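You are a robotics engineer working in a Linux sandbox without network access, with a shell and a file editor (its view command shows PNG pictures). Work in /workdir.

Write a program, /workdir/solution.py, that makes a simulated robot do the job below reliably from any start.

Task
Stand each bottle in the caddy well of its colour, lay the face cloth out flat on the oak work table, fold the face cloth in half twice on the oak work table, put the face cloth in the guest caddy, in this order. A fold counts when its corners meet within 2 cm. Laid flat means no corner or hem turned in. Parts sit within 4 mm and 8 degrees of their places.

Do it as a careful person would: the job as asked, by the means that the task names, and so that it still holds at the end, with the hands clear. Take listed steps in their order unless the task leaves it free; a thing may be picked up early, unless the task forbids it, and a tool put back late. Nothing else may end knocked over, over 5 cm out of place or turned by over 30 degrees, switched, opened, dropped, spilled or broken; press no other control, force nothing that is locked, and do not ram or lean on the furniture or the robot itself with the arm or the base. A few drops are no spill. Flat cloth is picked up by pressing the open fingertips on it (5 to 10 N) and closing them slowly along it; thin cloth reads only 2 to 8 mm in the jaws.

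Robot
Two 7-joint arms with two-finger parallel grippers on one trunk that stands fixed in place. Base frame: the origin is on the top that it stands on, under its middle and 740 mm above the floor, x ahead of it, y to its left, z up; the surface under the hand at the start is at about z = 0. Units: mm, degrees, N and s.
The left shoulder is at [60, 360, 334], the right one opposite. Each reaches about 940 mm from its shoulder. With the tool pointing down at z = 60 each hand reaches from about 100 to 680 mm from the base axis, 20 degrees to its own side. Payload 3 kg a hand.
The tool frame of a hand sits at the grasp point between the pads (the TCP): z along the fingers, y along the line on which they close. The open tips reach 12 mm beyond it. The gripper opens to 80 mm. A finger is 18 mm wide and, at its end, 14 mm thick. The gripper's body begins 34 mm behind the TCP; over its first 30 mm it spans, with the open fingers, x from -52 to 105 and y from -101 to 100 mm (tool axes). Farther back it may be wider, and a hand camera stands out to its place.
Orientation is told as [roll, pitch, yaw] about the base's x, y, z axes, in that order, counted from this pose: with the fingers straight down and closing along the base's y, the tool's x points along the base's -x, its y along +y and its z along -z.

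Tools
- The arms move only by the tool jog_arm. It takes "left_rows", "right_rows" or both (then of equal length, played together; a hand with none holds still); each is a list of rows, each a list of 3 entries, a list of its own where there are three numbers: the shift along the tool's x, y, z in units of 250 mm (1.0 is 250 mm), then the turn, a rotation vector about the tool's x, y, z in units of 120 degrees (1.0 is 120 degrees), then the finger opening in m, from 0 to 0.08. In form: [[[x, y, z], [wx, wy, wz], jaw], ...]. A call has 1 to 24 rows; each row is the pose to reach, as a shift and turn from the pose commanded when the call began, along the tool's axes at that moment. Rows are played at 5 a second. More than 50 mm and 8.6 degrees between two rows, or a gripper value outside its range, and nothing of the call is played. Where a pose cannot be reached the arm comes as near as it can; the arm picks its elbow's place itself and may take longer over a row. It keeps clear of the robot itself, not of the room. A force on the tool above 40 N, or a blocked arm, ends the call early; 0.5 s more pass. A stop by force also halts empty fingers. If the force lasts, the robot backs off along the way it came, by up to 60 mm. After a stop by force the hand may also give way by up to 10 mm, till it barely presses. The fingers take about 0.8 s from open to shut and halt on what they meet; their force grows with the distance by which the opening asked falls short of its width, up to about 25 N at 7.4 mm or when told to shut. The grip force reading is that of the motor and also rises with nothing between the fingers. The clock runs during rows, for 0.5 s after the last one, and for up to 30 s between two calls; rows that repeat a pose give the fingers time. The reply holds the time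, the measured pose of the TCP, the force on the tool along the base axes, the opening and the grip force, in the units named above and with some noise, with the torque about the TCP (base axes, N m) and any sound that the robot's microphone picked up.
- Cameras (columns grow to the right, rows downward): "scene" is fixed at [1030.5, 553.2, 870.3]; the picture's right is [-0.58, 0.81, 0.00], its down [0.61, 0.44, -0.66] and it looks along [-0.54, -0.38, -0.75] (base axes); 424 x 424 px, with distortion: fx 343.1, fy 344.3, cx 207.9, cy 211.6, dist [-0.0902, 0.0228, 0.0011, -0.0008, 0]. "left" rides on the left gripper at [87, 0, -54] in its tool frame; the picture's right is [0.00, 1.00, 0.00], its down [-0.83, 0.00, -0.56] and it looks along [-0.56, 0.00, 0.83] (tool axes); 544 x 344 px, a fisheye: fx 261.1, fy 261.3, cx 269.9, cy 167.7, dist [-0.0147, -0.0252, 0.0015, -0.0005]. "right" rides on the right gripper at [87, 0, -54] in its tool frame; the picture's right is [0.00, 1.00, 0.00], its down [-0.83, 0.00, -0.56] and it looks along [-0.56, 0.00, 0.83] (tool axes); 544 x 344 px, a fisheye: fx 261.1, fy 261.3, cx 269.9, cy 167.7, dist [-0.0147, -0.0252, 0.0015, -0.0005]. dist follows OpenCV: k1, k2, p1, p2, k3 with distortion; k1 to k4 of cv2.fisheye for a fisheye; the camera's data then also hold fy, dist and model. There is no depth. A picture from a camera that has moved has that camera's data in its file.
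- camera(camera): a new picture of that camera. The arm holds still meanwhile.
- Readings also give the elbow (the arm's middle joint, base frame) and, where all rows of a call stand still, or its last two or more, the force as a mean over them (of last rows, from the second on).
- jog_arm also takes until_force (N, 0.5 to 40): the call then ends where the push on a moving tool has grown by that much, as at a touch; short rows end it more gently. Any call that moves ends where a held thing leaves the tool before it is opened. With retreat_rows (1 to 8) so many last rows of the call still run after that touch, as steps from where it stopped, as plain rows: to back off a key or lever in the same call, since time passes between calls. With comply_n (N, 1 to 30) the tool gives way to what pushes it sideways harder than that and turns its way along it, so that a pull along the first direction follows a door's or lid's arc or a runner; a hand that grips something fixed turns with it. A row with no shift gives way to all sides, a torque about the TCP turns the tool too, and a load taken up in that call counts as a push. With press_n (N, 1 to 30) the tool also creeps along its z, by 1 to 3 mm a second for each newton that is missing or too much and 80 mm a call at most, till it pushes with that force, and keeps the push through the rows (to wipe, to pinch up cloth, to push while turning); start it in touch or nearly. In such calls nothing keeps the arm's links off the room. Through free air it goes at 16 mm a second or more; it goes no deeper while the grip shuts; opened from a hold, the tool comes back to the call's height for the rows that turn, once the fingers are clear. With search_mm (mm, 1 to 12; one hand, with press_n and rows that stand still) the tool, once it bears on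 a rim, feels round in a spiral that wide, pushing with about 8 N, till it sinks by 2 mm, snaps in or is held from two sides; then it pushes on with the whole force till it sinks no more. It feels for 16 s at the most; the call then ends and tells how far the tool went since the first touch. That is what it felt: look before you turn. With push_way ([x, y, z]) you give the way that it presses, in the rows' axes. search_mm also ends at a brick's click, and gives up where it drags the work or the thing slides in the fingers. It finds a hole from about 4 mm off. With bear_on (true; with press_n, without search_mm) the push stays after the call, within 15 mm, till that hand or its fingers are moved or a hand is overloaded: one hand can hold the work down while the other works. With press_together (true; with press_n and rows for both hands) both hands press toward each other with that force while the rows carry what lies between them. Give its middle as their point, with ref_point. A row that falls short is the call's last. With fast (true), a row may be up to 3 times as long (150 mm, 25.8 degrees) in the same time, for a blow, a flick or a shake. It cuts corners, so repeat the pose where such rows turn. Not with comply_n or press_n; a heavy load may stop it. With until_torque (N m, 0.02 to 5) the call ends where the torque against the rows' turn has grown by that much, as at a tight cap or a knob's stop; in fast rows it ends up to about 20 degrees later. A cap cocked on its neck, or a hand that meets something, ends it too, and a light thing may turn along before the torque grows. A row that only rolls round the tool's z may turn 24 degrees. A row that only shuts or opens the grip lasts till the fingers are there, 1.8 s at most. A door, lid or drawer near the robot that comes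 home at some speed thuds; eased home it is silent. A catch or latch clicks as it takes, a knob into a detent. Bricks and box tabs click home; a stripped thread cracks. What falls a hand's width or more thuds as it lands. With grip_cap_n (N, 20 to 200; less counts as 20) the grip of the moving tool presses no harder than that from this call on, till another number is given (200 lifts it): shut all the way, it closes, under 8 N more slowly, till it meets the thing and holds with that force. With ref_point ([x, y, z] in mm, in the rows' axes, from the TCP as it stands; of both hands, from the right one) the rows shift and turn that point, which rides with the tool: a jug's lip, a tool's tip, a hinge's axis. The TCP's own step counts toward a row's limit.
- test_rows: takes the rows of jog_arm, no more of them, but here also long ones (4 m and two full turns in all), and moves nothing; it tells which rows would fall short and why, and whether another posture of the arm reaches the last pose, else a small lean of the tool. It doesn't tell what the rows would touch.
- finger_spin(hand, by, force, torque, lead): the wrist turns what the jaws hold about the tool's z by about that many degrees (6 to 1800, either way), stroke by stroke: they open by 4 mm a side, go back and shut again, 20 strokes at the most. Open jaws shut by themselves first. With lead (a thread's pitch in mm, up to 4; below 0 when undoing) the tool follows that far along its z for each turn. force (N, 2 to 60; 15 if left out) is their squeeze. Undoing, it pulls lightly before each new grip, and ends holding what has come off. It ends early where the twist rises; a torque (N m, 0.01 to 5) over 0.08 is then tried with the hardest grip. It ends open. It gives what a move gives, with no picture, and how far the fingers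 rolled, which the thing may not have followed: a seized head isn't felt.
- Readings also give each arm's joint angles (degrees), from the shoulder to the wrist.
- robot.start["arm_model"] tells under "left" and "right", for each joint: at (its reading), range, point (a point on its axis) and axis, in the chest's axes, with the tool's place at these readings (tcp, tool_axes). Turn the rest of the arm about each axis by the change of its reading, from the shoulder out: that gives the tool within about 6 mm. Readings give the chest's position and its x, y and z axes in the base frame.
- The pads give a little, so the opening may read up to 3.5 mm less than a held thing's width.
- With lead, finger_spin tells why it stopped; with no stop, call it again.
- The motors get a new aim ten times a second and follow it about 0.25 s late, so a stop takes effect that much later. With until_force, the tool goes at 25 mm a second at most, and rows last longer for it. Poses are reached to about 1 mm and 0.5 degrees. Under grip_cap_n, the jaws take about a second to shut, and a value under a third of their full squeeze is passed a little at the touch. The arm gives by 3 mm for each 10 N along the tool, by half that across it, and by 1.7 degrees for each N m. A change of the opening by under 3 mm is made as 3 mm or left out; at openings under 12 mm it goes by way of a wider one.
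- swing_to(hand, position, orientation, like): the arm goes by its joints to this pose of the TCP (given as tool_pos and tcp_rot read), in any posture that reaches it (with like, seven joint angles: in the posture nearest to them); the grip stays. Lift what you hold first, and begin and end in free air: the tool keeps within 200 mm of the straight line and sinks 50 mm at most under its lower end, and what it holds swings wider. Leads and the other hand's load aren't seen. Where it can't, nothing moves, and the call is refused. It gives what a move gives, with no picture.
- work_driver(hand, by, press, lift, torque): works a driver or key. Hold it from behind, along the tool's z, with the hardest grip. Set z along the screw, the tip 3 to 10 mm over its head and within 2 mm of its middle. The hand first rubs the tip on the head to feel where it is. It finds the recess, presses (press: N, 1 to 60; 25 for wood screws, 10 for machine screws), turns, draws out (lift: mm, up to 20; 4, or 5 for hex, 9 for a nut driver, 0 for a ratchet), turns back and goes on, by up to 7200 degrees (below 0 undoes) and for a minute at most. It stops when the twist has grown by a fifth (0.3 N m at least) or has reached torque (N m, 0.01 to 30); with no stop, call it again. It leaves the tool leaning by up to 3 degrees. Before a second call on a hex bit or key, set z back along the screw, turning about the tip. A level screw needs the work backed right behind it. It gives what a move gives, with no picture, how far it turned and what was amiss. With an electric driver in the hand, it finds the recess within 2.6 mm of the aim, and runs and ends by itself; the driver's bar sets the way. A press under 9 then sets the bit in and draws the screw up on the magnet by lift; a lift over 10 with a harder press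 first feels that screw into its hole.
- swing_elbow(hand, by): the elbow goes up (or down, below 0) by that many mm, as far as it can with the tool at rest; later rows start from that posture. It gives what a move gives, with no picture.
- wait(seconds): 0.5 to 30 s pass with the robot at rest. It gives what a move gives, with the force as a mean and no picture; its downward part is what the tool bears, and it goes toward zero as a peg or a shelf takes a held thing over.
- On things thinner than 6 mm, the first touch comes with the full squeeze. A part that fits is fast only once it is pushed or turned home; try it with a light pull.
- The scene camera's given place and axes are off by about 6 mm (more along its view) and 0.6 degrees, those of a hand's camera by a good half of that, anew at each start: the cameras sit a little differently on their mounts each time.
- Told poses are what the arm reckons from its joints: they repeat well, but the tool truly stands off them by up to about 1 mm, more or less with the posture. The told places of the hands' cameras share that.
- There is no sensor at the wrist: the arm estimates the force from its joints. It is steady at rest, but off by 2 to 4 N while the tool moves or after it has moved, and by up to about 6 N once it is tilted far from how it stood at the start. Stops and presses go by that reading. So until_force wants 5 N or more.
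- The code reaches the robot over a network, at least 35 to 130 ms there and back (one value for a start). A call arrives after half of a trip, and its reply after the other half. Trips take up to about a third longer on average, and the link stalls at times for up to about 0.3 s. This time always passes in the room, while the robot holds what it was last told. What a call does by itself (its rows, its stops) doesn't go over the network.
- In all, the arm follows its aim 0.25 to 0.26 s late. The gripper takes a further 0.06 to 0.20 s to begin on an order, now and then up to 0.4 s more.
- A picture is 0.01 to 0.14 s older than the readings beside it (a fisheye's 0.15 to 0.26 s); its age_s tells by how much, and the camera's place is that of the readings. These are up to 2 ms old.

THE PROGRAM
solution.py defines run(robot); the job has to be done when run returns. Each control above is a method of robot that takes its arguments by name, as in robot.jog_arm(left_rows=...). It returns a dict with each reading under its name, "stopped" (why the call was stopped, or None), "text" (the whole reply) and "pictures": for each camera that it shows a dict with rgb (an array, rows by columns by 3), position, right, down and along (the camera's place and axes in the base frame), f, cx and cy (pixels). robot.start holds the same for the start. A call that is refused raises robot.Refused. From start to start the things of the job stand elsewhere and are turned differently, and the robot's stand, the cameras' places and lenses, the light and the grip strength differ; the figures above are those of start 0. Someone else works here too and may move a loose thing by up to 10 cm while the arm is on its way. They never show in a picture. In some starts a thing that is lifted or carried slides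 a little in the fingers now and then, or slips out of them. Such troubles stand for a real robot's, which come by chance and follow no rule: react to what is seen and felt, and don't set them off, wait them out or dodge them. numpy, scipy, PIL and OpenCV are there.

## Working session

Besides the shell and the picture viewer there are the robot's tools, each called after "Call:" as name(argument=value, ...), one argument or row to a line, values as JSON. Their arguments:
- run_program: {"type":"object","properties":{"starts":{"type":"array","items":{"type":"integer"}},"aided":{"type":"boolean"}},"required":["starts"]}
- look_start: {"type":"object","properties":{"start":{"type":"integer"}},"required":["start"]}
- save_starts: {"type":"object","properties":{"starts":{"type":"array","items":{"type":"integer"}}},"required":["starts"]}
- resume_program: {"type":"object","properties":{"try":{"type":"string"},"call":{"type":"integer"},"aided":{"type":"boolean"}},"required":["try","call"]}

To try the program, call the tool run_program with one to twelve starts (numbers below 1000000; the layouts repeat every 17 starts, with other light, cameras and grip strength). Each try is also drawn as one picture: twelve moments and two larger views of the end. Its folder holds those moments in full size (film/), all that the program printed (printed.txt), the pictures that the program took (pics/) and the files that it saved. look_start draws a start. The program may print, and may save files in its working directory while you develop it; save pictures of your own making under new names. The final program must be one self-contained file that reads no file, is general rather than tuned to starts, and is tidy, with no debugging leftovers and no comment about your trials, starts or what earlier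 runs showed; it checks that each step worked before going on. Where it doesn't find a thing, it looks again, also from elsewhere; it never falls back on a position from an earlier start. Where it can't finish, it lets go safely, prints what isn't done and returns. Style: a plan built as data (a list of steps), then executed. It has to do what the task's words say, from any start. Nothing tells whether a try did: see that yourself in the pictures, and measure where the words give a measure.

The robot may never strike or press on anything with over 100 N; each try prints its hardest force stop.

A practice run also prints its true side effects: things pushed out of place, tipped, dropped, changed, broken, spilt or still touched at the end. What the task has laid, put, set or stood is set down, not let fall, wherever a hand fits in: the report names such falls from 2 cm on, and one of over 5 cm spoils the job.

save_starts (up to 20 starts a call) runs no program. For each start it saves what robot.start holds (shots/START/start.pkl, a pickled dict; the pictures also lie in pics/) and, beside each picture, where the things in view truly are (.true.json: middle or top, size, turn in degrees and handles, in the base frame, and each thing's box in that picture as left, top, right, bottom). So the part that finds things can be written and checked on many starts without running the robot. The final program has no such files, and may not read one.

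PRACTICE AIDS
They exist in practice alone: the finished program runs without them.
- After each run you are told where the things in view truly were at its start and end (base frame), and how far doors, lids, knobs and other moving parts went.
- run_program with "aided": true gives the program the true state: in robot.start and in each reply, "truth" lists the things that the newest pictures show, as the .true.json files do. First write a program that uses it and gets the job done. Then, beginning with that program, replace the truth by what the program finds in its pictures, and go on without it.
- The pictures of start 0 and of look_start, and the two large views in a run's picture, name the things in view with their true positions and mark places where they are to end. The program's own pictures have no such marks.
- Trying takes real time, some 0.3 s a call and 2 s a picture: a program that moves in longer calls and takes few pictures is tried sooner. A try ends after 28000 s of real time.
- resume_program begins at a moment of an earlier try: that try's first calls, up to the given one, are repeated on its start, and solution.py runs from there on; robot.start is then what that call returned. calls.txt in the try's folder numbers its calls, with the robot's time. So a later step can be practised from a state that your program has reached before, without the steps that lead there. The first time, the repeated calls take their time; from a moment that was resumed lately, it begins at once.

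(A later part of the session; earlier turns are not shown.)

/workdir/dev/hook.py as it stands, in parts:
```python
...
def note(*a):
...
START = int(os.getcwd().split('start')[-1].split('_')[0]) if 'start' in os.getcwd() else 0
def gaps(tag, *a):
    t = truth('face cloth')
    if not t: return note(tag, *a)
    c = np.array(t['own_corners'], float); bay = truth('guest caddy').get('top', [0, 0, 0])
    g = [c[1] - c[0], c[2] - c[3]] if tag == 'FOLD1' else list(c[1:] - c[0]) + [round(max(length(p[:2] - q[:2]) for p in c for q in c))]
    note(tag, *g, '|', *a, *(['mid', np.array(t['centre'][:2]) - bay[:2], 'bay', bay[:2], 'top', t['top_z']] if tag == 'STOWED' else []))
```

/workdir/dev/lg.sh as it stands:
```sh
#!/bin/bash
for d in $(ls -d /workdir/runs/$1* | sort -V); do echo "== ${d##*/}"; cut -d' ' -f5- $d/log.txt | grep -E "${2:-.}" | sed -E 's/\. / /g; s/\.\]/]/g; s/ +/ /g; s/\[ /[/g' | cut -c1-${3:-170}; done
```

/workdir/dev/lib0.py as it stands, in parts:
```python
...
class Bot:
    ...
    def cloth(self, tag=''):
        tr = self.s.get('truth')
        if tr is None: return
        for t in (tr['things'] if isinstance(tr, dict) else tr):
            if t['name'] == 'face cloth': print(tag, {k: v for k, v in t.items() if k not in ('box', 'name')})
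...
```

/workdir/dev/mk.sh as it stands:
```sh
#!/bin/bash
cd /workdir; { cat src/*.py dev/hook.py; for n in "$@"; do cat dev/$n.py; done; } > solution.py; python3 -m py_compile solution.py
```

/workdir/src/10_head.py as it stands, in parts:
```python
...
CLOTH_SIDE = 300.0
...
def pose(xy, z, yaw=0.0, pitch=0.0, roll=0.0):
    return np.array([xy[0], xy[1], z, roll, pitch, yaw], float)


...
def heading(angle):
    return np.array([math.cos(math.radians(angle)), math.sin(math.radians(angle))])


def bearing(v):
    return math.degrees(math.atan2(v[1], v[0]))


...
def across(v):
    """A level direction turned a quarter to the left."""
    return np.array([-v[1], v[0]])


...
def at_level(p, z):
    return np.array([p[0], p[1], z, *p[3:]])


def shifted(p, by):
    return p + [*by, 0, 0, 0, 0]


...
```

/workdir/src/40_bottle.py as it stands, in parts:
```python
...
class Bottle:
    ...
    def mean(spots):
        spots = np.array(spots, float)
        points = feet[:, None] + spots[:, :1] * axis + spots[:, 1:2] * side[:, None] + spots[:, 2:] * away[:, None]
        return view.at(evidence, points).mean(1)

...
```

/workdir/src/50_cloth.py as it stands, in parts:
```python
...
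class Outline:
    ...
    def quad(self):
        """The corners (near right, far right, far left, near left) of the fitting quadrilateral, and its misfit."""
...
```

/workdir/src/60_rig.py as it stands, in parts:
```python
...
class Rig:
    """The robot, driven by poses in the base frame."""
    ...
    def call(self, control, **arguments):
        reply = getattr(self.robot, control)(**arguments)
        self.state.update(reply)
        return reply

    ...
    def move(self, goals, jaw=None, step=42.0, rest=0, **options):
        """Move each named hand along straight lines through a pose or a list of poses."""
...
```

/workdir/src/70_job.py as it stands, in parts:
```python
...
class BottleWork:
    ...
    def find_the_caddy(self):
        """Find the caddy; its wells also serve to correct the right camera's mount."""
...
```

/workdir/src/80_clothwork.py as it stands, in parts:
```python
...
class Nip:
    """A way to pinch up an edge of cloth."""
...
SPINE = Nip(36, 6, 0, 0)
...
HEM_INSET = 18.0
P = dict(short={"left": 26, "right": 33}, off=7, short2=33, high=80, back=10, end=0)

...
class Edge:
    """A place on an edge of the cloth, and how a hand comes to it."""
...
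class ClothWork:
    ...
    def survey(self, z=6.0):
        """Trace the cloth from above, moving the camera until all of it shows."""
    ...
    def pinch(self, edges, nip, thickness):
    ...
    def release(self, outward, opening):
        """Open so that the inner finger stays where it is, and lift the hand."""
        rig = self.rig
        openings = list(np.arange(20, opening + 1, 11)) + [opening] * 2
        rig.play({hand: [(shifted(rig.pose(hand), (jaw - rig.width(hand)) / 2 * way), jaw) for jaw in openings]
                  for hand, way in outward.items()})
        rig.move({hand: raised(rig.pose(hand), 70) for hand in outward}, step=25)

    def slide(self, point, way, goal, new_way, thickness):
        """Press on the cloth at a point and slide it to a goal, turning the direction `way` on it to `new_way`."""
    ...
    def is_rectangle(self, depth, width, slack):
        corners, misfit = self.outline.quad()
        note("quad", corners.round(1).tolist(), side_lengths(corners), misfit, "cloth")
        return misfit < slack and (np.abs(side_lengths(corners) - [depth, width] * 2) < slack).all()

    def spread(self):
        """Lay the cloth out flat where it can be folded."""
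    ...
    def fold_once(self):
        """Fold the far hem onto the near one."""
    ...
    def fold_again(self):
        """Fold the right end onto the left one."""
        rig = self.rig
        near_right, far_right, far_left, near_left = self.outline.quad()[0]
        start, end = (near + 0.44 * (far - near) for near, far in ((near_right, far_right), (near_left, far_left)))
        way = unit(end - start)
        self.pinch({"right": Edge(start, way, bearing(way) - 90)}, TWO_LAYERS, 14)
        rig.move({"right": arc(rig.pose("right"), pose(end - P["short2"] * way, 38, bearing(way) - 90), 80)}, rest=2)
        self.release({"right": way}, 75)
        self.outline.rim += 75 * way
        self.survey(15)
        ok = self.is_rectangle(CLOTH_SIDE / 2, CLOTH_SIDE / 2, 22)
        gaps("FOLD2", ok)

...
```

View /tmp/a.png

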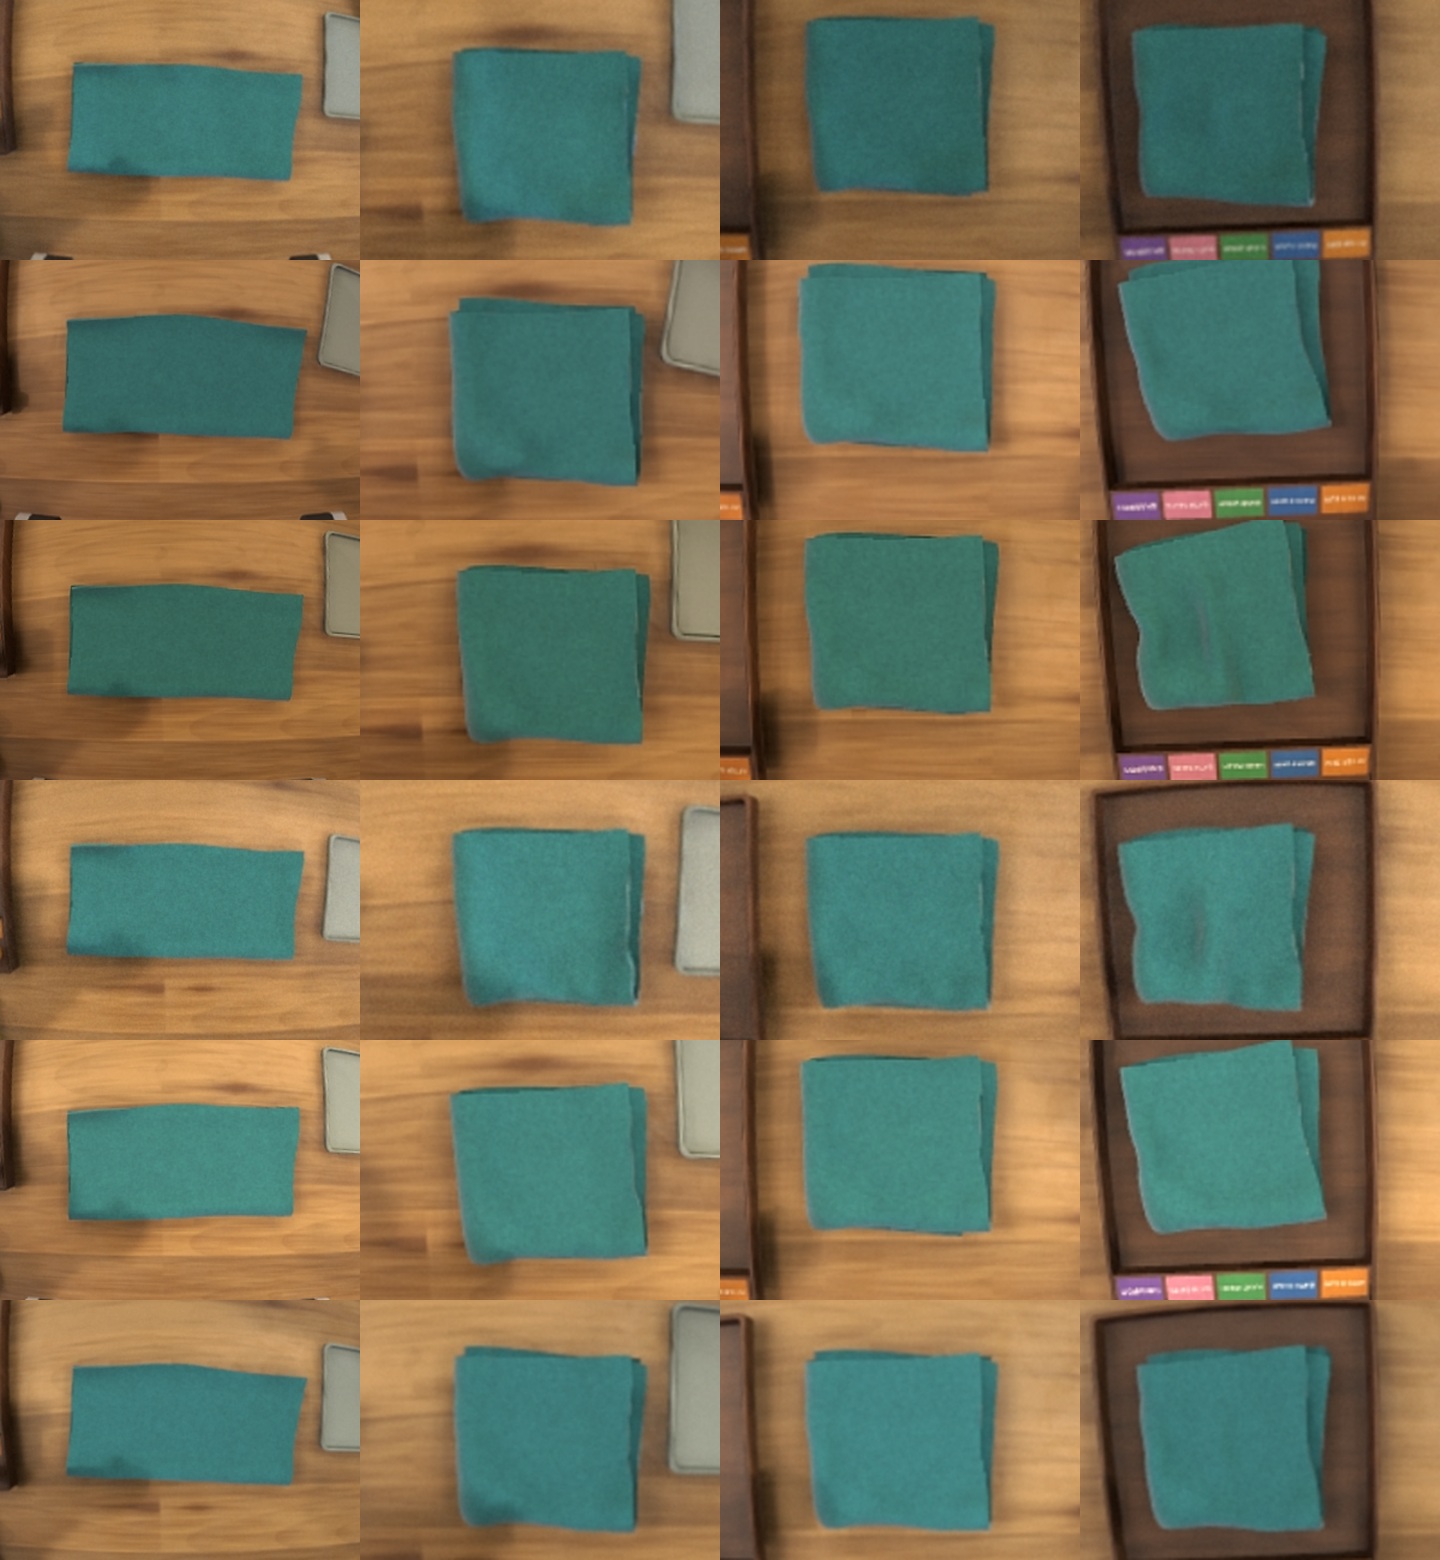

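```bash
cd /workdir; sed -n 150,200p dev/cl.py; grep -l GAP3 runs/*/log.txt | sed 's/_start.*//' | uniq -c; for r in $(grep -l GAP3 runs/*/log.txt | sed 's/_start.*//' | uniq); do grep -hE "stow[23]?\(r, " $(ls -d ${r}_* | head -1)/solution.py | grep -v "^def" | cut -c1-260; dev/lg.sh ${r#runs/} "SLID|NIP|WALL|^IN|GAP3|right': \(.*\(3[0-9]" 110 | grep -v "^$" | head -40; done
```

```text
    n = np.array([0, 1.]); spine = (c[0, 1] + c[3, 1]) / 2 - 146
    note(nip(r, {'right': (np.array([c[0, 0] + 72, spine]), n, 0)}, o, g, t, 8, k, z0=36, pitch=pitch))
    c1 = quiet(r)
    p = r.pose('right'); lead = c1[3, 1] - p[1]; wall = bay[1] + 110; note('NIP', *gaps(c1), lead, c[3, 1] - spine - g - o)
    def at(y, z): return np.array([p[0], y, z, *p[3:]])
    r.move({'right': [at(p[1] - 10, high), at(bay[1] + 30, high), at(wall - 30 - lead, high - 10), at(wall - 42 - lead, p[2] + 8)]}, step=15, rest=2); c = quiet(r); note('IN', *gaps(c), c[0, 1] - wall)
    r.move({'right': at(wall + over - lead, p[2] + 8)}, step=6, rest=2); c = quiet(r); note('BACK', *gaps(c), c[0, 1] - wall)
    let_go(r, {'right': -n}, 53)
    c = quiet(r); note('FREE', *gaps(c), c[0, 1] - wall)
    m = np.array(truth('face cloth')['centre'][:2])
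    slide(r, 'right', pose(m, 0, 0, 20), pose(bay, 0, 0, 20))
    r.move({'right': pose(bay + [30, 0], 170, 0, 20)}, rest=2)
    c = quiet(r); note('GAP3', *gaps(c), spreadof(c), 'mid', np.array(truth('face cloth')['centre'][:2]) - bay, 'caddy', np.array(truth('guest caddy')['top'][:2]) - bay)
      6 runs/013
      6 runs/014
      5 runs/015
    stow(r, mid, n, *[(48, -2, 10), (70, -2, 12), (50, -2, 16), (70, -2, 14), (60, -2, 14), (60, -2, 14)][i])
== 013_start0
GAP3 [85 47 1] [200 146 15] [38 9 -1] mid [24 14] 
== 013_start17
GAP3 [22 -22 -13] [4 -6 -12] [17 15 -16] mid [-3 19] 
== 013_start34
GAP3 [-90 -4 0] [-76 10 0] [-87 39 3] mid [-3 4] 
== 013_start51
GAP3 [-30 -4 0] [-41 -27 28] [-44 -155 0] mid [-11 16] 
== 013_start68
GAP3 [-2 36 1] [-11 21 -4] [-25 39 -7] mid [-1 14] 
== 013_start85
GAP3 [-16 -40 0] [4 -42 0] [-1 -49 1] mid [3 9] 
    stow2(r, mid, bearing(u), *[(36, -6, 8, 1, 60), (46, -6, 10, 1, 60), (60, -6, 12, 1, 60), (36, -6, 0, 0, 60), (50, -6, 8, 0, 60), (46, -6, 10, 1, 100)][i])
== 014_start0
SLID [0 5] [-7 14] [1 2] 16 [-74 73] 
NIP [0 4] [-8 11] [1 -3] 
WALL [1 1] [-3 7] [-5 -20] 
IN [7 -3] [1 1] [-1 -27] 
GAP3 [6 -3] [0 0] [-2 -27] 27 mid [5 12] 
== 014_start17
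SLID [4 7] [-6 16] [-3 3] 17 [-71 74] 
NIP [5 7] [-5 16] [-3 3] 
WALL [11 -4] [1 3] [-1 -8] 
IN [16 -5] [4 4] [3 -13] 
GAP3 [16 -4] [4 4] [2 -13] 17 mid [-1 17] 
== 014_start34
SLID [0 5] [-6 9] [-5 -2] 11 [-75 74] 
NIP [1 5] [-6 8] [-4 -3] 
WALL [6 -4] [-3 -6] [-8 -15] 
IN [7 -12] [-3 -12] [-8 -26] 
GAP3 [6 -12] [-4 -13] [-9 -29] 30 mid [-3 20] 
== 014_start51
SLID [1 7] [-10 13] [-2 5] 16 [-76 75] 
NIP [2 6] [-9 12] [-1 2] 
WALL [2 6] [-8 7] [-3 -6] 
IN [3 1] [-8 1] [-2 -16] 
GAP3 [3 2] [-8 2] [-3 -15] 18 mid [-9 -9] 
== 014_start68
SLID [4 8] [-7 17] [-4 1] 18 [-69 75] 
NIP [5 7] [-5 17] [-3 1] 
WALL [8 -2] [3 3] [0 -11] 
IN [13 -2] [8 1] [7 -16] 
GAP3 [13 -2] [9 -2] [8 -19] 21 mid [-6 -2] 
== 014_start85
SLID [7 4] [46 20] [-56 -145] 194 [-63 84] 
NIP [8 4] [49 22] [-38 -157] 
WALL [10 0] [66 -46] [-51 -174] 
IN [13 -5] [80 -67] [-46 -154] 
GAP3 [13 -6] [99 -69] [-46 -154] 168 mid [5 57] 
    stow3(r, mid, bearing(u), *[(36, -6, 0, 0, 60, 0), (36, -6, 8, 1, 60, 0), (46, -6, 10, 1, 60, 0), (36, -6, 0, 0, 60, 8), (46, -6, 16, 1, 60, 5), (60, -6, 16, 1, 60, 0)][i])
== 015_start1
SLID [-1 9] [-10 4] [0 -2] 12 [-67 82] 
NIP [-2 9] [-10 3] [0 -6] 121.4 115.0 
IN [4 2] [-7 -10] [1 -20] -24.0 
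GAP3 [3 12] [-5 2] [3 -10] 22 mid [0 21] caddy [-1 0] 
== 015_start2
SLID [-2 5] [-6 5] [-3 -5] 10 [-77 73] 
NIP [-3 6] [-7 6] [-4 -7] 120.3 113.5 
IN [0 1] [0 1] [6 -16] -12.0 
GAP3 [5 -3] [8 -5] [17 -28] 33 mid [-3 25] caddy [1 -4] 
== 015_start3
SLID [-1 7] [-20 -1] [0 -2] 21 [-78 74] 
NIP [-1 7] [-20 0] [1 -1] 105.8 91.0 
IN [5 -2] [-21 -15] [-6 -25] -10.0 
GAP3 [11 10] [-17 5] [-3 -10] 28 mid [-7 22] caddy [0 4] 
== 015_start4
== 015_start7
SLID [-2 5] [-15 4] [0 -3] 17 [-68 80] 
NIP [-2 5] [-15 4] [0 -6] 123.2 114.5 
IN [2 -1] [-10 -9] [4 -23] -37.0 
GAP3 [2 3] [-4 0] [10 -7] 16 mid [1 12] caddy [17 -93] 
== 015_start9
SLID [-2 10] [-22 10] [1 8] 24 [-69 81] 
NIP [-3 10] [-23 9] [0 7] 118.4 110.0 
IN [3 8] [-24 -10] [-3 -12] -21.0 
GAP3 [7 6] [-21 -15] [2 -24] 35 mid [-5 21] caddy [-1 3] 
```

```bash
cd /workdir; python3 - <<'EOF'
import re
s=open('src/80_clothwork.py').read()
s=s.replace('P = dict(short={"left": 26, "right": 33}, off=7, short2=33, high=80, back=10, end=0)','P = dict(short={"left": 29, "right": 30}, off=11, short2=27, off2=6)')
s=s.replace('pose(end - P["short2"] * way, 38','pose(end - P["short2"] * way - P["off2"] * across(way), 38')
open('src/80_clothwork.py','w').write(s)
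EOF
cat > dev/c2.py <<'EOF'
WORK_BESIDE = 315.0
def peek(r, tag, *a):
    r.call('camera', camera='right'); gaps(tag, *a)
def stow_x(self, turn, nip, path, roll=0, aside=0):
    rig, caddy = self.rig, self.bottles.caddy
    left = heading(caddy.yaw + 90)
    corners = self.outline.quad()[0]
    way = bearing(corners[1:3].sum(0) - corners[::3].sum(0))
    if turn == 180:
        self.slide(corners.mean(0), way, corners.mean(0) - (0, 60), way - 90, 30)
        corners = self.survey(15).quad()[0]; way = bearing(corners[1:3].sum(0) - corners[::3].sum(0)); turn = -90
    self.slide(corners.mean(0), way, caddy.bay + 240 * left, caddy.yaw + turn, 30)
    corners = self.survey(15).quad()[0]
    gaps("SLID", True)
    self.pinch({"right": Edge(corners[:2].mean(0) + aside * heading(caddy.yaw), left, caddy.yaw, 20)}, nip, 30)
    peek(rig, 'NIP')
    here = rig.pose("right")
    way = caddy.bay - corners.mean(0)
    def at(share, aside, z, r=0):
        return at_level(shifted(here, share * way + aside * left), z) + [0, 0, 0, r * roll, 0, 0]
    rig.move({"right": [at(*p) for p in path[:2]]}, step=20, rest=2); peek(rig, 'HIGH'); rig.call('camera', camera='scene')
    rig.move({"right": [at(*p) for p in path[2:]]}, step=15, rest=2); peek(rig, 'IN')
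    self.release({"right": -0.3 * left}, 53)
    self.outline.rim += way
    self.survey(20)
    ok = self.is_rectangle(CLOTH_SIDE / 2, CLOTH_SIDE / 2, 22)
    gaps("STOWED", ok, self.outline.middle - caddy.bay, 'was', caddy.bay)
LOW = [(0, -10, 80), (1, 70, 80), (1, 20, 60), (1, 5, 40)]
VAR = [(0, SPINE, [(0, 30, 140), (1, 75, 140), (1, 25, 90), (1, 5, 40)]),
       (0, SPINE, [(0, 50, 165), (1, 90, 165), (1, 80, 135), (1, 30, 90), (1, 5, 40)]),
       (0, SPINE, [(0, 70, 205), (1, 145, 205), (1, 135, 160), (1, 75, 125), (1, 28, 85), (1, 5, 40)]),
       (0, SPINE, [(0, 70, 205, 1), (1, 125, 205, 1), (1, 115, 160, 1), (1, 65, 125, 1), (1, 25, 85, 0.6), (1, 5, 40, 0)], 30),
       (-90, Nip(60, 5, 14, 1), LOW),
       (180, Nip(60, 5, 14, 1), LOW)]
def run(robot):
    rig = Rig(robot); job = BottleWork(rig); cloth = ClothWork(rig, job)
    job.find_the_caddy()
    cloth.spread(); cloth.fold_once(); cloth.fold_again()
    note('VAR', START % 6)
    stow_x(cloth, *VAR[START % 6])
EOF
dev/mk.sh c2; python3 - <<'EOF'
import numpy as np
from scipy.spatial.transform import Rotation as R
print(R.from_euler('xyz',[30,0,0],degrees=True).as_matrix()@np.diag([-1,1,-1.])[:,2])
EOF
```

```text
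[ 0.         0.5       -0.8660254]
```

Call:
run_program(
  starts=[0,1,2,3,4,5,6,7,8,9,10,11],
  aided=true,
)

```text
start 0: the program ran to its end; ended at 158 s after 73 calls; force stops 0; side effects: none; picture: runs/019_start0/film.png
truly, at the start (base frame, mm): after sun bottle middle [363.0, 375.0, 44.0], turned -102.0 degrees; bath foam bottle middle [443.0, 255.0, 44.0], turned -93.0 degrees; hand wash bottle middle [504.0, 411.0, 39.0], turned 60.0 degrees; bath salts bottle middle [363.0, 255.0, 37.0], turned -75.0 degrees; shampoo bottle middle [403.0, 315.0, 44.0], turned -66.0 degrees; face cloth middle [416.0, -17.0, 12.0], its own corners [[471.0, 97.0, 3.0], [387.0, 151.0, 3.0], [327.0, -131.0, 10.0], [445.0, -185.0, 3.0]], 43% lying open; oak work table top [353.0, 0.0, 0.0], turned -90.0 degrees; guest caddy top [340.0, -325.0, 5.0], turned -90.0 degrees; toiletries tray middle [403.0, 315.0, 6.0], turned -90.0 degrees; yellow t-shirt middle [641.0, -371.0, 32.0], its own corners (two of the hem, then the upper outer ends) [[562.0, -376.0, 1.0], [634.0, -367.0, 1.0], [690.0, -469.0, 1.0], [586.0, -294.0, 1.0]], the middle of its top edge [725.0, -393.0, 5.0], 20% lying open
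truly, at the end (base frame, mm): after sun bottle middle [363.0, 375.0, 44.0], turned -102.0 degrees; bath foam bottle middle [443.0, 255.0, 44.0], turned -93.0 degrees; hand wash bottle middle [504.0, 411.0, 39.0], turned 60.0 degrees; bath salts bottle middle [363.0, 255.0, 37.0], turned -75.0 degrees; shampoo bottle middle [403.0, 315.0, 44.0], turned -66.0 degrees; face cloth middle [340.0, -335.0, 18.0], its own corners [[269.0, -255.0, 8.0], [272.0, -258.0, 21.0], [283.0, -253.0, 20.0], [274.0, -270.0, 27.0]], 27% lying open; oak work table top [353.0, 0.0, 0.0], turned -90.0 degrees; guest caddy top [340.0, -325.0, 5.0], turned -90.0 degrees; guest caddy middle [378.0, -325.0, 14.0], turned -90.0 degrees; yellow t-shirt middle [641.0, -371.0, 32.0], its own corners (two of the hem, then the upper outer ends) [[562.0, -376.0, 1.0], [634.0, -367.0, 1.0], [690.0, -469.0, 1.0], [586.0, -294.0, 1.0]], the middle of its top edge [725.0, -393.0, 5.0], 20% lying open; toiletries tray middle [403.0, 315.0, 6.0], turned -90.0 degrees

start 1: the program ran to its end; ended at 189 s after 83 calls; force stops 0; side effects: none; picture: runs/019_start1/film.png
truly, at the start (base frame, mm): after sun bottle middle [333.0, 292.0, 44.0], turned -104.0 degrees; bath foam bottle middle [408.0, 169.0, 44.0], turned -95.0 degrees; hand wash bottle middle [413.0, 289.0, 44.0], turned -86.0 degrees; bath salts bottle middle [328.0, 172.0, 37.0], turned -77.0 degrees; shampoo bottle middle [371.0, 231.0, 44.0], turned -68.0 degrees; face cloth middle [306.0, -154.0, 14.0], its own corners [[365.0, -41.0, 3.0], [281.0, 13.0, 3.0], [215.0, -264.0, 11.0], [313.0, -313.0, 35.0]], 41% lying open; oak work table top [303.0, -100.0, 0.0], turned -90.0 degrees; guest caddy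 top [291.0, -425.0, 5.0], turned -90.0 degrees; toiletries tray middle [371.0, 231.0, 6.0], turned -92.0 degrees; guest caddy middle [328.0, -425.0, 14.0], turned -90.0 degrees; yellow t-shirt middle [591.0, -471.0, 32.0], its own corners (two of the hem, then the upper outer ends) [[512.0, -475.0, 1.0], [584.0, -467.0, 1.0], [640.0, -569.0, 1.0], [536.0, -394.0, 1.0]], the middle of its top edge [675.0, -493.0, 5.0], 20% lying open
truly, at the end (base frame, mm): after sun bottle middle [333.0, 292.0, 44.0], turned -104.0 degrees; bath foam bottle middle [408.0, 169.0, 44.0], turned -95.0 degrees; hand wash bottle middle [413.0, 289.0, 44.0], turned -86.0 degrees; bath salts bottle middle [328.0, 172.0, 37.0], turned -77.0 degrees; shampoo bottle middle [371.0, 231.0, 44.0], turned -68.0 degrees; face cloth middle [291.0, -457.0, 20.0], its own corners [[199.0, -424.0, 8.0], [226.0, -412.0, 8.0], [230.0, -399.0, 8.0], [233.0, -367.0, 9.0]], 31% lying open; oak work table top [303.0, -100.0, 0.0], turned -90.0 degrees; guest caddy top [291.0, -425.0, 5.0], turned -90.0 degrees; guest caddy middle [328.0, -425.0, 14.0], turned -90.0 degrees; yellow t-shirt middle [591.0, -471.0, 32.0], its own corners (two of the hem, then the upper outer ends) [[512.0, -475.0, 1.0], [584.0, -467.0, 1.0], [640.0, -569.0, 1.0], [536.0, -394.0, 1.0]], the middle of its top edge [675.0, -493.0, 5.0], 20% lying open

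start 2: the program ran to its end; ended at 183 s after 83 calls; force stops 0; side effects: none; picture: runs/019_start2/film.png
truly, at the start (base frame, mm): after sun bottle middle [377.0, 324.0, 44.0], turned -103.0 degrees; bath foam bottle middle [455.0, 202.0, 44.0], turned -94.0 degrees; hand wash bottle middle [481.0, 394.0, 39.0], turned -160.0 degrees; bath salts bottle middle [375.0, 204.0, 37.0], turned -76.0 degrees; shampoo bottle middle [416.0, 263.0, 44.0], turned -67.0 degrees; face cloth middle [364.0, -104.0, 14.0], its own corners [[428.0, 6.0, 3.0], [347.0, 65.0, 3.0], [267.0, -209.0, 11.0], [363.0, -264.0, 36.0]], 42% lying open; oak work table top [353.0, -50.0, 0.0], turned -90.0 degrees; guest caddy top [340.0, -375.0, 5.0], turned -90.0 degrees; toiletries tray middle [416.0, 263.0, 6.0], turned -91.0 degrees; guest caddy middle [378.0, -375.0, 14.0], turned -90.0 degrees; yellow t-shirt middle [641.0, -421.0, 32.0], its own corners (two of the hem, then the upper outer ends) [[562.0, -426.0, 1.0], [634.0, -417.0, 1.0], [690.0, -519.0, 1.0], [586.0, -344.0, 1.0]], the middle of its top edge [725.0, -443.0, 5.0], 20% lying open
truly, at the end (base frame, mm): after sun bottle middle [377.0, 324.0, 44.0], turned -103.0 degrees; bath foam bottle middle [455.0, 202.0, 44.0], turned -94.0 degrees; hand wash bottle middle [481.0, 394.0, 39.0], turned -160.0 degrees; bath salts bottle middle [375.0, 204.0, 37.0], turned -76.0 degrees; shampoo bottle middle [416.0, 263.0, 44.0], turned -67.0 degrees; face cloth middle [337.0, -383.0, 18.0], its own corners [[256.0, -334.0, 8.0], [269.0, -313.0, 25.0], [280.0, -301.0, 20.0], [265.0, -323.0, 32.0]], 29% lying open; oak work table top [353.0, -50.0, 0.0], turned -90.0 degrees; guest caddy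 top [340.0, -375.0, 5.0], turned -90.0 degrees; guest caddy middle [378.0, -375.0, 14.0], turned -90.0 degrees; yellow t-shirt middle [641.0, -421.0, 32.0], its own corners (two of the hem, then the upper outer ends) [[562.0, -426.0, 1.0], [634.0, -417.0, 1.0], [690.0, -519.0, 1.0], [586.0, -344.0, 1.0]], the middle of its top edge [725.0, -443.0, 5.0], 20% lying open

start 3: the program ran to its end; ended at 194 s after 83 calls; force stops 0; side effects: none; picture: runs/019_start3/film.png
truly, at the start (base frame, mm): after sun bottle middle [311.0, 320.0, 44.0], turned -100.0 degrees; bath foam bottle middle [396.0, 203.0, 44.0], turned -91.0 degrees; hand wash bottle middle [405.0, 411.0, 39.0], turned -153.0 degrees; bath salts bottle middle [316.0, 200.0, 37.0], turned -73.0 degrees; shampoo bottle middle [354.0, 262.0, 44.0], turned -64.0 degrees; face cloth middle [315.0, -39.0, 12.0], its own corners [[377.0, 72.0, 3.0], [297.0, 131.0, 3.0], [218.0, -146.0, 10.0], [332.0, -209.0, 3.0]], 42% lying open; oak work table top [303.0, -50.0, 0.0], turned -90.0 degrees; guest caddy top [290.0, -375.0, 5.0], turned -90.0 degrees; toiletries tray middle [354.0, 262.0, 6.0], turned -88.0 degrees
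truly, at the end (base frame, mm): after sun bottle middle [311.0, 320.0, 44.0], turned -100.0 degrees; bath foam bottle middle [396.0, 203.0, 44.0], turned -91.0 degrees; hand wash bottle middle [405.0, 411.0, 39.0], turned -153.0 degrees; bath salts bottle middle [316.0, 200.0, 37.0], turned -73.0 degrees; shampoo bottle middle [354.0, 262.0, 44.0], turned -64.0 degrees; face cloth middle [305.0, -334.0, 25.0], its own corners [[255.0, -385.0, 8.0], [352.0, -211.0, 3.0], [362.0, -216.0, 23.0], [266.0, -291.0, 31.0]], 32% lying open; oak work table top [303.0, -50.0, 0.0], turned -90.0 degrees; guest caddy top [290.0, -375.0, 5.0], turned -90.0 degrees; guest caddy middle [328.0, -375.0, 14.0], turned -90.0 degrees; yellow t-shirt middle [591.0, -421.0, 32.0], its own corners (two of the hem, then the upper outer ends) [[512.0, -426.0, 1.0], [584.0, -417.0, 1.0], [640.0, -519.0, 1.0], [536.0, -344.0, 1.0]], the middle of its top edge [675.0, -443.0, 5.0], 20% lying open

start 4: the program ran to its end; ended at 189 s after 83 calls; force stops 0; side effects: none; picture: runs/019_start4/film.png
truly, at the start (base frame, mm): after sun bottle middle [363.0, 275.0, 44.0], turned -102.0 degrees; bath foam bottle middle [443.0, 155.0, 44.0], turned -93.0 degrees; hand wash bottle middle [462.0, 367.0, 39.0], turned -19.0 degrees; bath salts bottle middle [363.0, 155.0, 37.0], turned -75.0 degrees; shampoo bottle middle [403.0, 215.0, 44.0], turned -66.0 degrees; face cloth middle [411.0, -97.0, 12.0], its own corners [[455.0, 22.0, 3.0], [367.0, 68.0, 3.0], [332.0, -218.0, 10.0], [455.0, -262.0, 3.0]], 43% lying open; oak work table top [353.0, -100.0, 0.0], turned -90.0 degrees; guest caddy top [341.0, -425.0, 5.0], turned -90.0 degrees; toiletries tray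 middle [403.0, 215.0, 6.0], turned -90.0 degrees; yellow t-shirt middle [641.0, -471.0, 32.0], its own corners (two of the hem, then the upper outer ends) [[562.0, -475.0, 1.0], [634.0, -467.0, 1.0], [690.0, -569.0, 1.0], [586.0, -394.0, 1.0]], the middle of its top edge [725.0, -493.0, 5.0], 20% lying open; guest caddy middle [378.0, -425.0, 14.0], turned -90.0 degrees
truly, at the end (base frame, mm): after sun bottle middle [363.0, 275.0, 44.0], turned -102.0 degrees; bath foam bottle middle [443.0, 155.0, 44.0], turned -92.0 degrees; hand wash bottle middle [462.0, 367.0, 39.0], turned -19.0 degrees; bath salts bottle middle [363.0, 155.0, 37.0], turned -75.0 degrees; shampoo bottle middle [403.0, 215.0, 44.0], turned -66.0 degrees; face cloth middle [338.0, -415.0, 19.0], its own corners [[402.0, -341.0, 8.0], [407.0, -343.0, 16.0], [421.0, -351.0, 12.0], [404.0, -348.0, 28.0]], 27% lying open; oak work table top [353.0, -100.0, 0.0], turned -90.0 degrees; guest caddy top [340.0, -425.0, 5.0], turned -90.0 degrees; guest caddy middle [378.0, -425.0, 14.0], turned -90.0 degrees; yellow t-shirt middle [641.0, -471.0, 32.0], its own corners (two of the hem, then the upper outer ends) [[562.0, -475.0, 1.0], [634.0, -467.0, 1.0], [690.0, -569.0, 1.0], [586.0, -394.0, 1.0]], the middle of its top edge [725.0, -493.0, 5.0], 20% lying open

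start 5: the program ran to its end; ended at 207 s after 93 calls; force stops 0; side effects: none; picture: runs/019_start5/film.png
truly, at the start (base frame, mm): after sun bottle middle [370.0, 324.0, 44.0], turned -102.0 degrees; bath foam bottle middle [451.0, 205.0, 44.0], turned -93.0 degrees; hand wash bottle middle [440.0, 419.0, 39.0], turned 127.0 degrees; bath salts bottle middle [371.0, 204.0, 37.0], turned -75.0 degrees; shampoo bottle middle [411.0, 265.0, 44.0], turned -66.0 degrees; face cloth middle [344.0, -18.0, 12.0], its own corners [[411.0, 89.0, 3.0], [333.0, 152.0, 3.0], [242.0, -121.0, 10.0], [354.0, -189.0, 3.0]], 43% lying open; oak work table top [353.0, -50.0, 0.0], turned -90.0 degrees; guest caddy top [341.0, -375.0, 5.0], turned -90.0 degrees; toiletries tray middle [411.0, 265.0, 6.0], turned -90.0 degrees
truly, at the end (base frame, mm): after sun bottle middle [370.0, 324.0, 44.0], turned -102.0 degrees; bath foam bottle middle [451.0, 205.0, 44.0], turned -93.0 degrees; hand wash bottle middle [440.0, 419.0, 39.0], turned 127.0 degrees; bath salts bottle middle [371.0, 204.0, 37.0], turned -75.0 degrees; shampoo bottle middle [411.0, 265.0, 44.0], turned -66.0 degrees; face cloth middle [339.0, -351.0, 21.0], its own corners [[429.0, -276.0, 24.0], [412.0, -428.0, 8.0], [411.0, -440.0, 9.0], [411.0, -427.0, 21.0]], 31% lying open; oak work table top [353.0, -50.0, 0.0], turned -90.0 degrees; guest caddy top [340.0, -375.0, 5.0], turned -90.0 degrees; guest caddy middle [378.0, -375.0, 14.0], turned -90.0 degrees; yellow t-shirt middle [641.0, -421.0, 32.0], its own corners (two of the hem, then the upper outer ends) [[562.0, -425.0, 1.0], [634.0, -417.0, 1.0], [690.0, -519.0, 1.0], [586.0, -344.0, 1.0]], the middle of its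 top edge [725.0, -443.0, 5.0], 20% lying open

start 6: the program ran to its end; ended at 186 s after 83 calls; force stops 0; side effects: none; picture: runs/019_start6/film.png
truly, at the start (base frame, mm): after sun bottle middle [363.0, 325.0, 44.0], turned -102.0 degrees; bath foam bottle middle [443.0, 205.0, 44.0], turned -93.0 degrees; hand wash bottle middle [492.0, 422.0, 39.0], turned -167.0 degrees; bath salts bottle middle [363.0, 205.0, 37.0], turned -75.0 degrees; shampoo bottle middle [403.0, 265.0, 44.0], turned -66.0 degrees; face cloth middle [376.0, -90.0, 12.0], its own corners [[428.0, 26.0, 3.0], [343.0, 78.0, 3.0], [289.0, -205.0, 10.0], [402.0, -256.0, 6.0]], 42% lying open; oak work table top [353.0, -50.0, 0.0], turned -90.0 degrees; guest caddy top [340.0, -375.0, 5.0], turned -90.0 degrees; toiletries tray middle [403.0, 265.0, 6.0], turned -90.0 degrees; yellow t-shirt middle [641.0, -421.0, 32.0], its own corners (two of the hem, then the upper outer ends) [[562.0, -425.0, 1.0], [634.0, -417.0, 1.0], [690.0, -519.0, 1.0], [586.0, -344.0, 1.0]], the middle of its top edge [725.0, -443.0, 5.0], 20% lying open; guest caddy middle [378.0, -375.0, 14.0], turned -90.0 degrees
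truly, at the end (base frame, mm): after sun bottle middle [363.0, 325.0, 44.0], turned -102.0 degrees; bath foam bottle middle [443.0, 205.0, 44.0], turned -91.0 degrees; hand wash bottle middle [492.0, 422.0, 39.0], turned -167.0 degrees; bath salts bottle middle [363.0, 205.0, 37.0], turned -75.0 degrees; shampoo bottle middle [403.0, 265.0, 44.0], turned -66.0 degrees; face cloth middle [340.0, -385.0, 18.0], its own corners [[264.0, -316.0, 8.0], [265.0, -314.0, 21.0], [278.0, -305.0, 19.0], [265.0, -328.0, 25.0]], 27% lying open; oak work table top [353.0, -50.0, 0.0], turned -90.0 degrees; guest caddy top [340.0, -375.0, 5.0], turned -90.0 degrees; guest caddy middle [378.0, -375.0, 14.0], turned -90.0 degrees; yellow t-shirt middle [641.0, -421.0, 32.0], its own corners (two of the hem, then the upper outer ends) [[562.0, -425.0, 1.0], [634.0, -417.0, 1.0], [690.0, -519.0, 1.0], [586.0, -344.0, 1.0]], the middle of its top edge [725.0, -443.0, 5.0], 20% lying open

start 7: the program ran to its end; ended at 183 s after 83 calls; force stops 0; side effects: none; picture: runs/019_start7/film.png
truly, at the start (base frame, mm): after sun bottle middle [313.0, 275.0, 44.0], turned -102.0 degrees; bath foam bottle middle [393.0, 155.0, 44.0], turned -93.0 degrees; hand wash bottle middle [385.0, 368.0, 39.0], turned 127.0 degrees; bath salts bottle middle [313.0, 155.0, 37.0], turned -75.0 degrees; shampoo bottle middle [353.0, 215.0, 44.0], turned -66.0 degrees; face cloth middle [338.0, -141.0, 12.0], its own corners [[389.0, -24.0, 3.0], [303.0, 26.0, 3.0], [252.0, -257.0, 10.0], [365.0, -306.0, 6.0]], 42% lying open; oak work table top [303.0, -100.0, 0.0], turned -90.0 degrees; guest caddy top [290.0, -425.0, 5.0], turned -90.0 degrees; toiletries tray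 middle [353.0, 215.0, 6.0], turned -90.0 degrees
truly, at the end (base frame, mm): after sun bottle middle [313.0, 275.0, 44.0], turned -102.0 degrees; bath foam bottle middle [393.0, 155.0, 44.0], turned -93.0 degrees; hand wash bottle middle [385.0, 368.0, 39.0], turned 127.0 degrees; bath salts bottle middle [313.0, 155.0, 37.0], turned -75.0 degrees; shampoo bottle middle [353.0, 215.0, 44.0], turned -66.0 degrees; face cloth middle [289.0, -437.0, 24.0], its own corners [[207.0, -435.0, 8.0], [230.0, -411.0, 14.0], [233.0, -381.0, 8.0], [212.0, -375.0, 20.0]], 26% lying open; oak work table top [303.0, -100.0, 0.0], turned -90.0 degrees; guest caddy top [290.0, -425.0, 5.0], turned -90.0 degrees; guest caddy middle [328.0, -425.0, 14.0], turned -90.0 degrees; yellow t-shirt middle [591.0, -471.0, 32.0], its own corners (two of the hem, then the upper outer ends) [[512.0, -475.0, 1.0], [584.0, -467.0, 1.0], [640.0, -569.0, 1.0], [536.0, -394.0, 1.0]], the middle of its top edge [675.0, -493.0, 5.0], 20% lying open

start 8: the program ran to its end; ended at 187 s after 83 calls; force stops 0; side effects: none; picture: runs/019_start8/film.png
truly, at the start (base frame, mm): after sun bottle middle [381.0, 283.0, 44.0], turned -106.0 degrees; bath foam bottle middle [452.0, 158.0, 44.0], turned -97.0 degrees; hand wash bottle middle [438.0, 283.0, 44.0], turned 102.0 degrees; bath salts bottle middle [373.0, 164.0, 37.0], turned -79.0 degrees; shampoo bottle middle [417.0, 221.0, 44.0], turned -70.0 degrees; face cloth middle [378.0, -87.0, 12.0], its own corners [[429.0, 29.0, 3.0], [344.0, 80.0, 4.0], [292.0, -203.0, 10.0], [412.0, -254.0, 3.0]], 43% lying open; oak work table top [353.0, -100.0, 0.0], turned -90.0 degrees; guest caddy top [340.0, -425.0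, 5.0], turned -90.0 degrees; toiletries tray middle [417.0, 221.0, 6.0], turned -94.0 degrees
truly, at the end (base frame, mm): after sun bottle middle [381.0, 283.0, 44.0], turned -106.0 degrees; bath foam bottle middle [452.0, 158.0, 44.0], turned -97.0 degrees; hand wash bottle middle [438.0, 283.0, 44.0], turned 102.0 degrees; bath salts bottle middle [373.0, 164.0, 37.0], turned -79.0 degrees; shampoo bottle middle [417.0, 221.0, 44.0], turned -70.0 degrees; face cloth middle [348.0, -423.0, 20.0], its own corners [[276.0, -366.0, 8.0], [281.0, -341.0, 9.0], [304.0, -334.0, 11.0], [309.0, -341.0, 23.0]], 28% lying open; oak work table top [353.0, -100.0, 0.0], turned -90.0 degrees; guest caddy top [340.0, -425.0, 5.0], turned -90.0 degrees; guest caddy middle [378.0, -425.0, 14.0], turned -90.0 degrees; yellow t-shirt middle [641.0, -471.0, 32.0], its own corners (two of the hem, then the upper outer ends) [[562.0, -476.0, 1.0], [634.0, -467.0, 1.0], [690.0, -569.0, 1.0], [586.0, -394.0, 1.0]], the middle of its top edge [725.0, -493.0, 5.0], 20% lying open

start 9: the program ran to its end; ended at 209 s after 93 calls; force stops 0; side effects: none; picture: runs/019_start9/film.png
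truly, at the start (base frame, mm): after sun bottle middle [313.0, 275.0, 44.0], turned -102.0 degrees; bath foam bottle middle [393.0, 155.0, 44.0], turned -93.0 degrees; hand wash bottle middle [454.0, 292.0, 39.0], turned 46.0 degrees; bath salts bottle middle [313.0, 155.0, 37.0], turned -75.0 degrees; shampoo bottle middle [353.0, 215.0, 44.0], turned -66.0 degrees; face cloth middle [322.0, -113.0, 12.0], its own corners [[381.0, -1.0, 3.0], [299.0, 56.0, 4.0], [228.0, -224.0, 10.0], [345.0, -283.0, 3.0]], 43% lying open; oak work table top [303.0, -100.0, 0.0], turned -90.0 degrees; guest caddy top [291.0, -425.0, 5.0], turned -90.0 degrees; toiletries tray middle [353.0, 215.0, 6.0], turned -90.0 degrees; yellow t-shirt middle [591.0, -471.0, 32.0], its own corners (two of the hem, then the upper outer ends) [[512.0, -475.0, 1.0], [584.0, -467.0, 1.0], [640.0, -569.0, 1.0], [536.0, -394.0, 1.0]], the middle of its top edge [675.0, -493.0, 5.0], 20% lying open; guest caddy middle [328.0, -425.0, 14.0], turned -90.0 degrees
truly, at the end (base frame, mm): after sun bottle middle [313.0, 275.0, 44.0], turned -102.0 degrees; bath foam bottle middle [393.0, 155.0, 44.0], turned -93.0 degrees; hand wash bottle middle [454.0, 292.0, 39.0], turned 46.0 degrees; bath salts bottle middle [313.0, 155.0, 37.0], turned -75.0 degrees; shampoo bottle middle [353.0, 215.0, 44.0], turned -66.0 degrees; face cloth middle [277.0, -429.0, 21.0], its own corners [[229.0, -399.0, 9.0], [213.0, -379.0, 8.0], [203.0, -361.0, 35.0], [209.0, -389.0, 44.0]], 26% lying open; oak work table top [303.0, -100.0, 0.0], turned -90.0 degrees; guest caddy top [291.0, -425.0, 5.0], turned -90.0 degrees; guest caddy middle [328.0, -425.0, 14.0], turned -90.0 degrees; yellow t-shirt middle [591.0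, -471.0, 32.0], its own corners (two of the hem, then the upper outer ends) [[512.0, -475.0, 1.0], [584.0, -467.0, 1.0], [640.0, -569.0, 1.0], [536.0, -394.0, 1.0]], the middle of its top edge [675.0, -493.0, 5.0], 20% lying open

start 10: the program ran to its end; ended at 185 s after 83 calls; force stops 0; side effects: none; picture: runs/019_start10/film.png
truly, at the start (base frame, mm): after sun bottle middle [320.0, 273.0, 44.0], turned -98.0 degrees; bath foam bottle middle [408.0, 158.0, 44.0], turned -89.0 degrees; hand wash bottle middle [403.0, 367.0, 39.0], turned -107.0 degrees; bath salts bottle middle [328.0, 153.0, 37.0], turned -71.0 degrees; shampoo bottle middle [364.0, 215.0, 44.0], turned -62.0 degrees; face cloth middle [323.0, -108.0, 12.0], its own corners [[375.0, 8.0, 3.0], [290.0, 60.0, 3.0], [236.0, -223.0, 10.0], [356.0, -275.0, 3.0]], 43% lying open; oak work table top [303.0, -100.0, 0.0], turned -90.0 degrees; guest caddy top [290.0, -425.0, 5.0], turned -90.0 degrees; toiletries tray middle [364.0, 215.0, 6.0], turned -86.0 degrees
truly, at the end (base frame, mm): after sun bottle middle [320.0, 273.0, 44.0], turned -98.0 degrees; bath foam bottle middle [408.0, 158.0, 44.0], turned -89.0 degrees; hand wash bottle middle [403.0, 367.0, 39.0], turned -107.0 degrees; bath salts bottle middle [328.0, 153.0, 37.0], turned -71.0 degrees; shampoo bottle middle [364.0, 215.0, 44.0], turned -62.0 degrees; face cloth middle [290.0, -413.0, 19.0], its own corners [[359.0, -345.0, 8.0], [367.0, -351.0, 13.0], [372.0, -353.0, 17.0], [358.0, -342.0, 27.0]], 26% lying open; oak work table top [303.0, -100.0, 0.0], turned -90.0 degrees; guest caddy top [290.0, -425.0, 5.0], turned -90.0 degrees; guest caddy middle [328.0, -425.0, 14.0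], turned -90.0 degrees; yellow t-shirt middle [591.0, -471.0, 32.0], its own corners (two of the hem, then the upper outer ends) [[512.0, -476.0, 1.0], [584.0, -467.0, 1.0], [640.0, -569.0, 1.0], [536.0, -394.0, 1.0]], the middle of its top edge [675.0, -493.0, 5.0], 20% lying open

start 11: the program ran to its end; ended at 206 s after 93 calls; force stops 0; side effects: none; picture: runs/019_start11/film.png
truly, at the start (base frame, mm): after sun bottle middle [313.0, 375.0, 44.0], turned -102.0 degrees; bath foam bottle middle [393.0, 255.0, 44.0], turned -93.0 degrees; hand wash bottle middle [382.0, 469.0, 39.0], turned 18.0 degrees; bath salts bottle middle [313.0, 255.0, 37.0], turned -75.0 degrees; shampoo bottle middle [353.0, 315.0, 44.0], turned -66.0 degrees; face cloth middle [311.0, -40.0, 12.0], its own corners [[367.0, 74.0, 3.0], [284.0, 128.0, 3.0], [222.0, -153.0, 10.0], [330.0, -206.0, 8.0]], 42% lying open; oak work table top [303.0, 0.0, 0.0], turned -90.0 degrees; guest caddy top [290.0, -325.0, 5.0], turned -90.0 degrees; toiletries tray middle [353.0, 315.0, 6.0], turned -90.0 degrees
truly, at the end (base frame, mm): after sun bottle middle [313.0, 375.0, 44.0], turned -102.0 degrees; bath foam bottle middle [393.0, 255.0, 44.0], turned -93.0 degrees; hand wash bottle middle [382.0, 469.0, 39.0], turned 18.0 degrees; bath salts bottle middle [313.0, 255.0, 37.0], turned -75.0 degrees; shampoo bottle middle [353.0, 315.0, 44.0], turned -66.0 degrees; face cloth middle [290.0, -315.0, 18.0], its own corners [[357.0, -364.0, 8.0], [365.0, -380.0, 10.0], [361.0, -390.0, 8.0], [360.0, -383.0, 21.0]], 27% lying open; oak work table top [303.0, 0.0, 0.0], turned -90.0 degrees; guest caddy top [290.0, -325.0, 5.0], turned -90.0 degrees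; guest caddy middle [328.0, -325.0, 14.0], turned -90.0 degrees; yellow t-shirt middle [591.0, -371.0, 32.0], its own corners (two of the hem, then the upper outer ends) [[512.0, -376.0, 1.0], [584.0, -367.0, 1.0], [640.0, -469.0, 1.0], [536.0, -294.0, 1.0]], the middle of its top edge [675.0, -393.0, 5.0], 20% lying open; toiletries tray middle [353.0, 315.0, 6.0], turned -90.0 degrees
```

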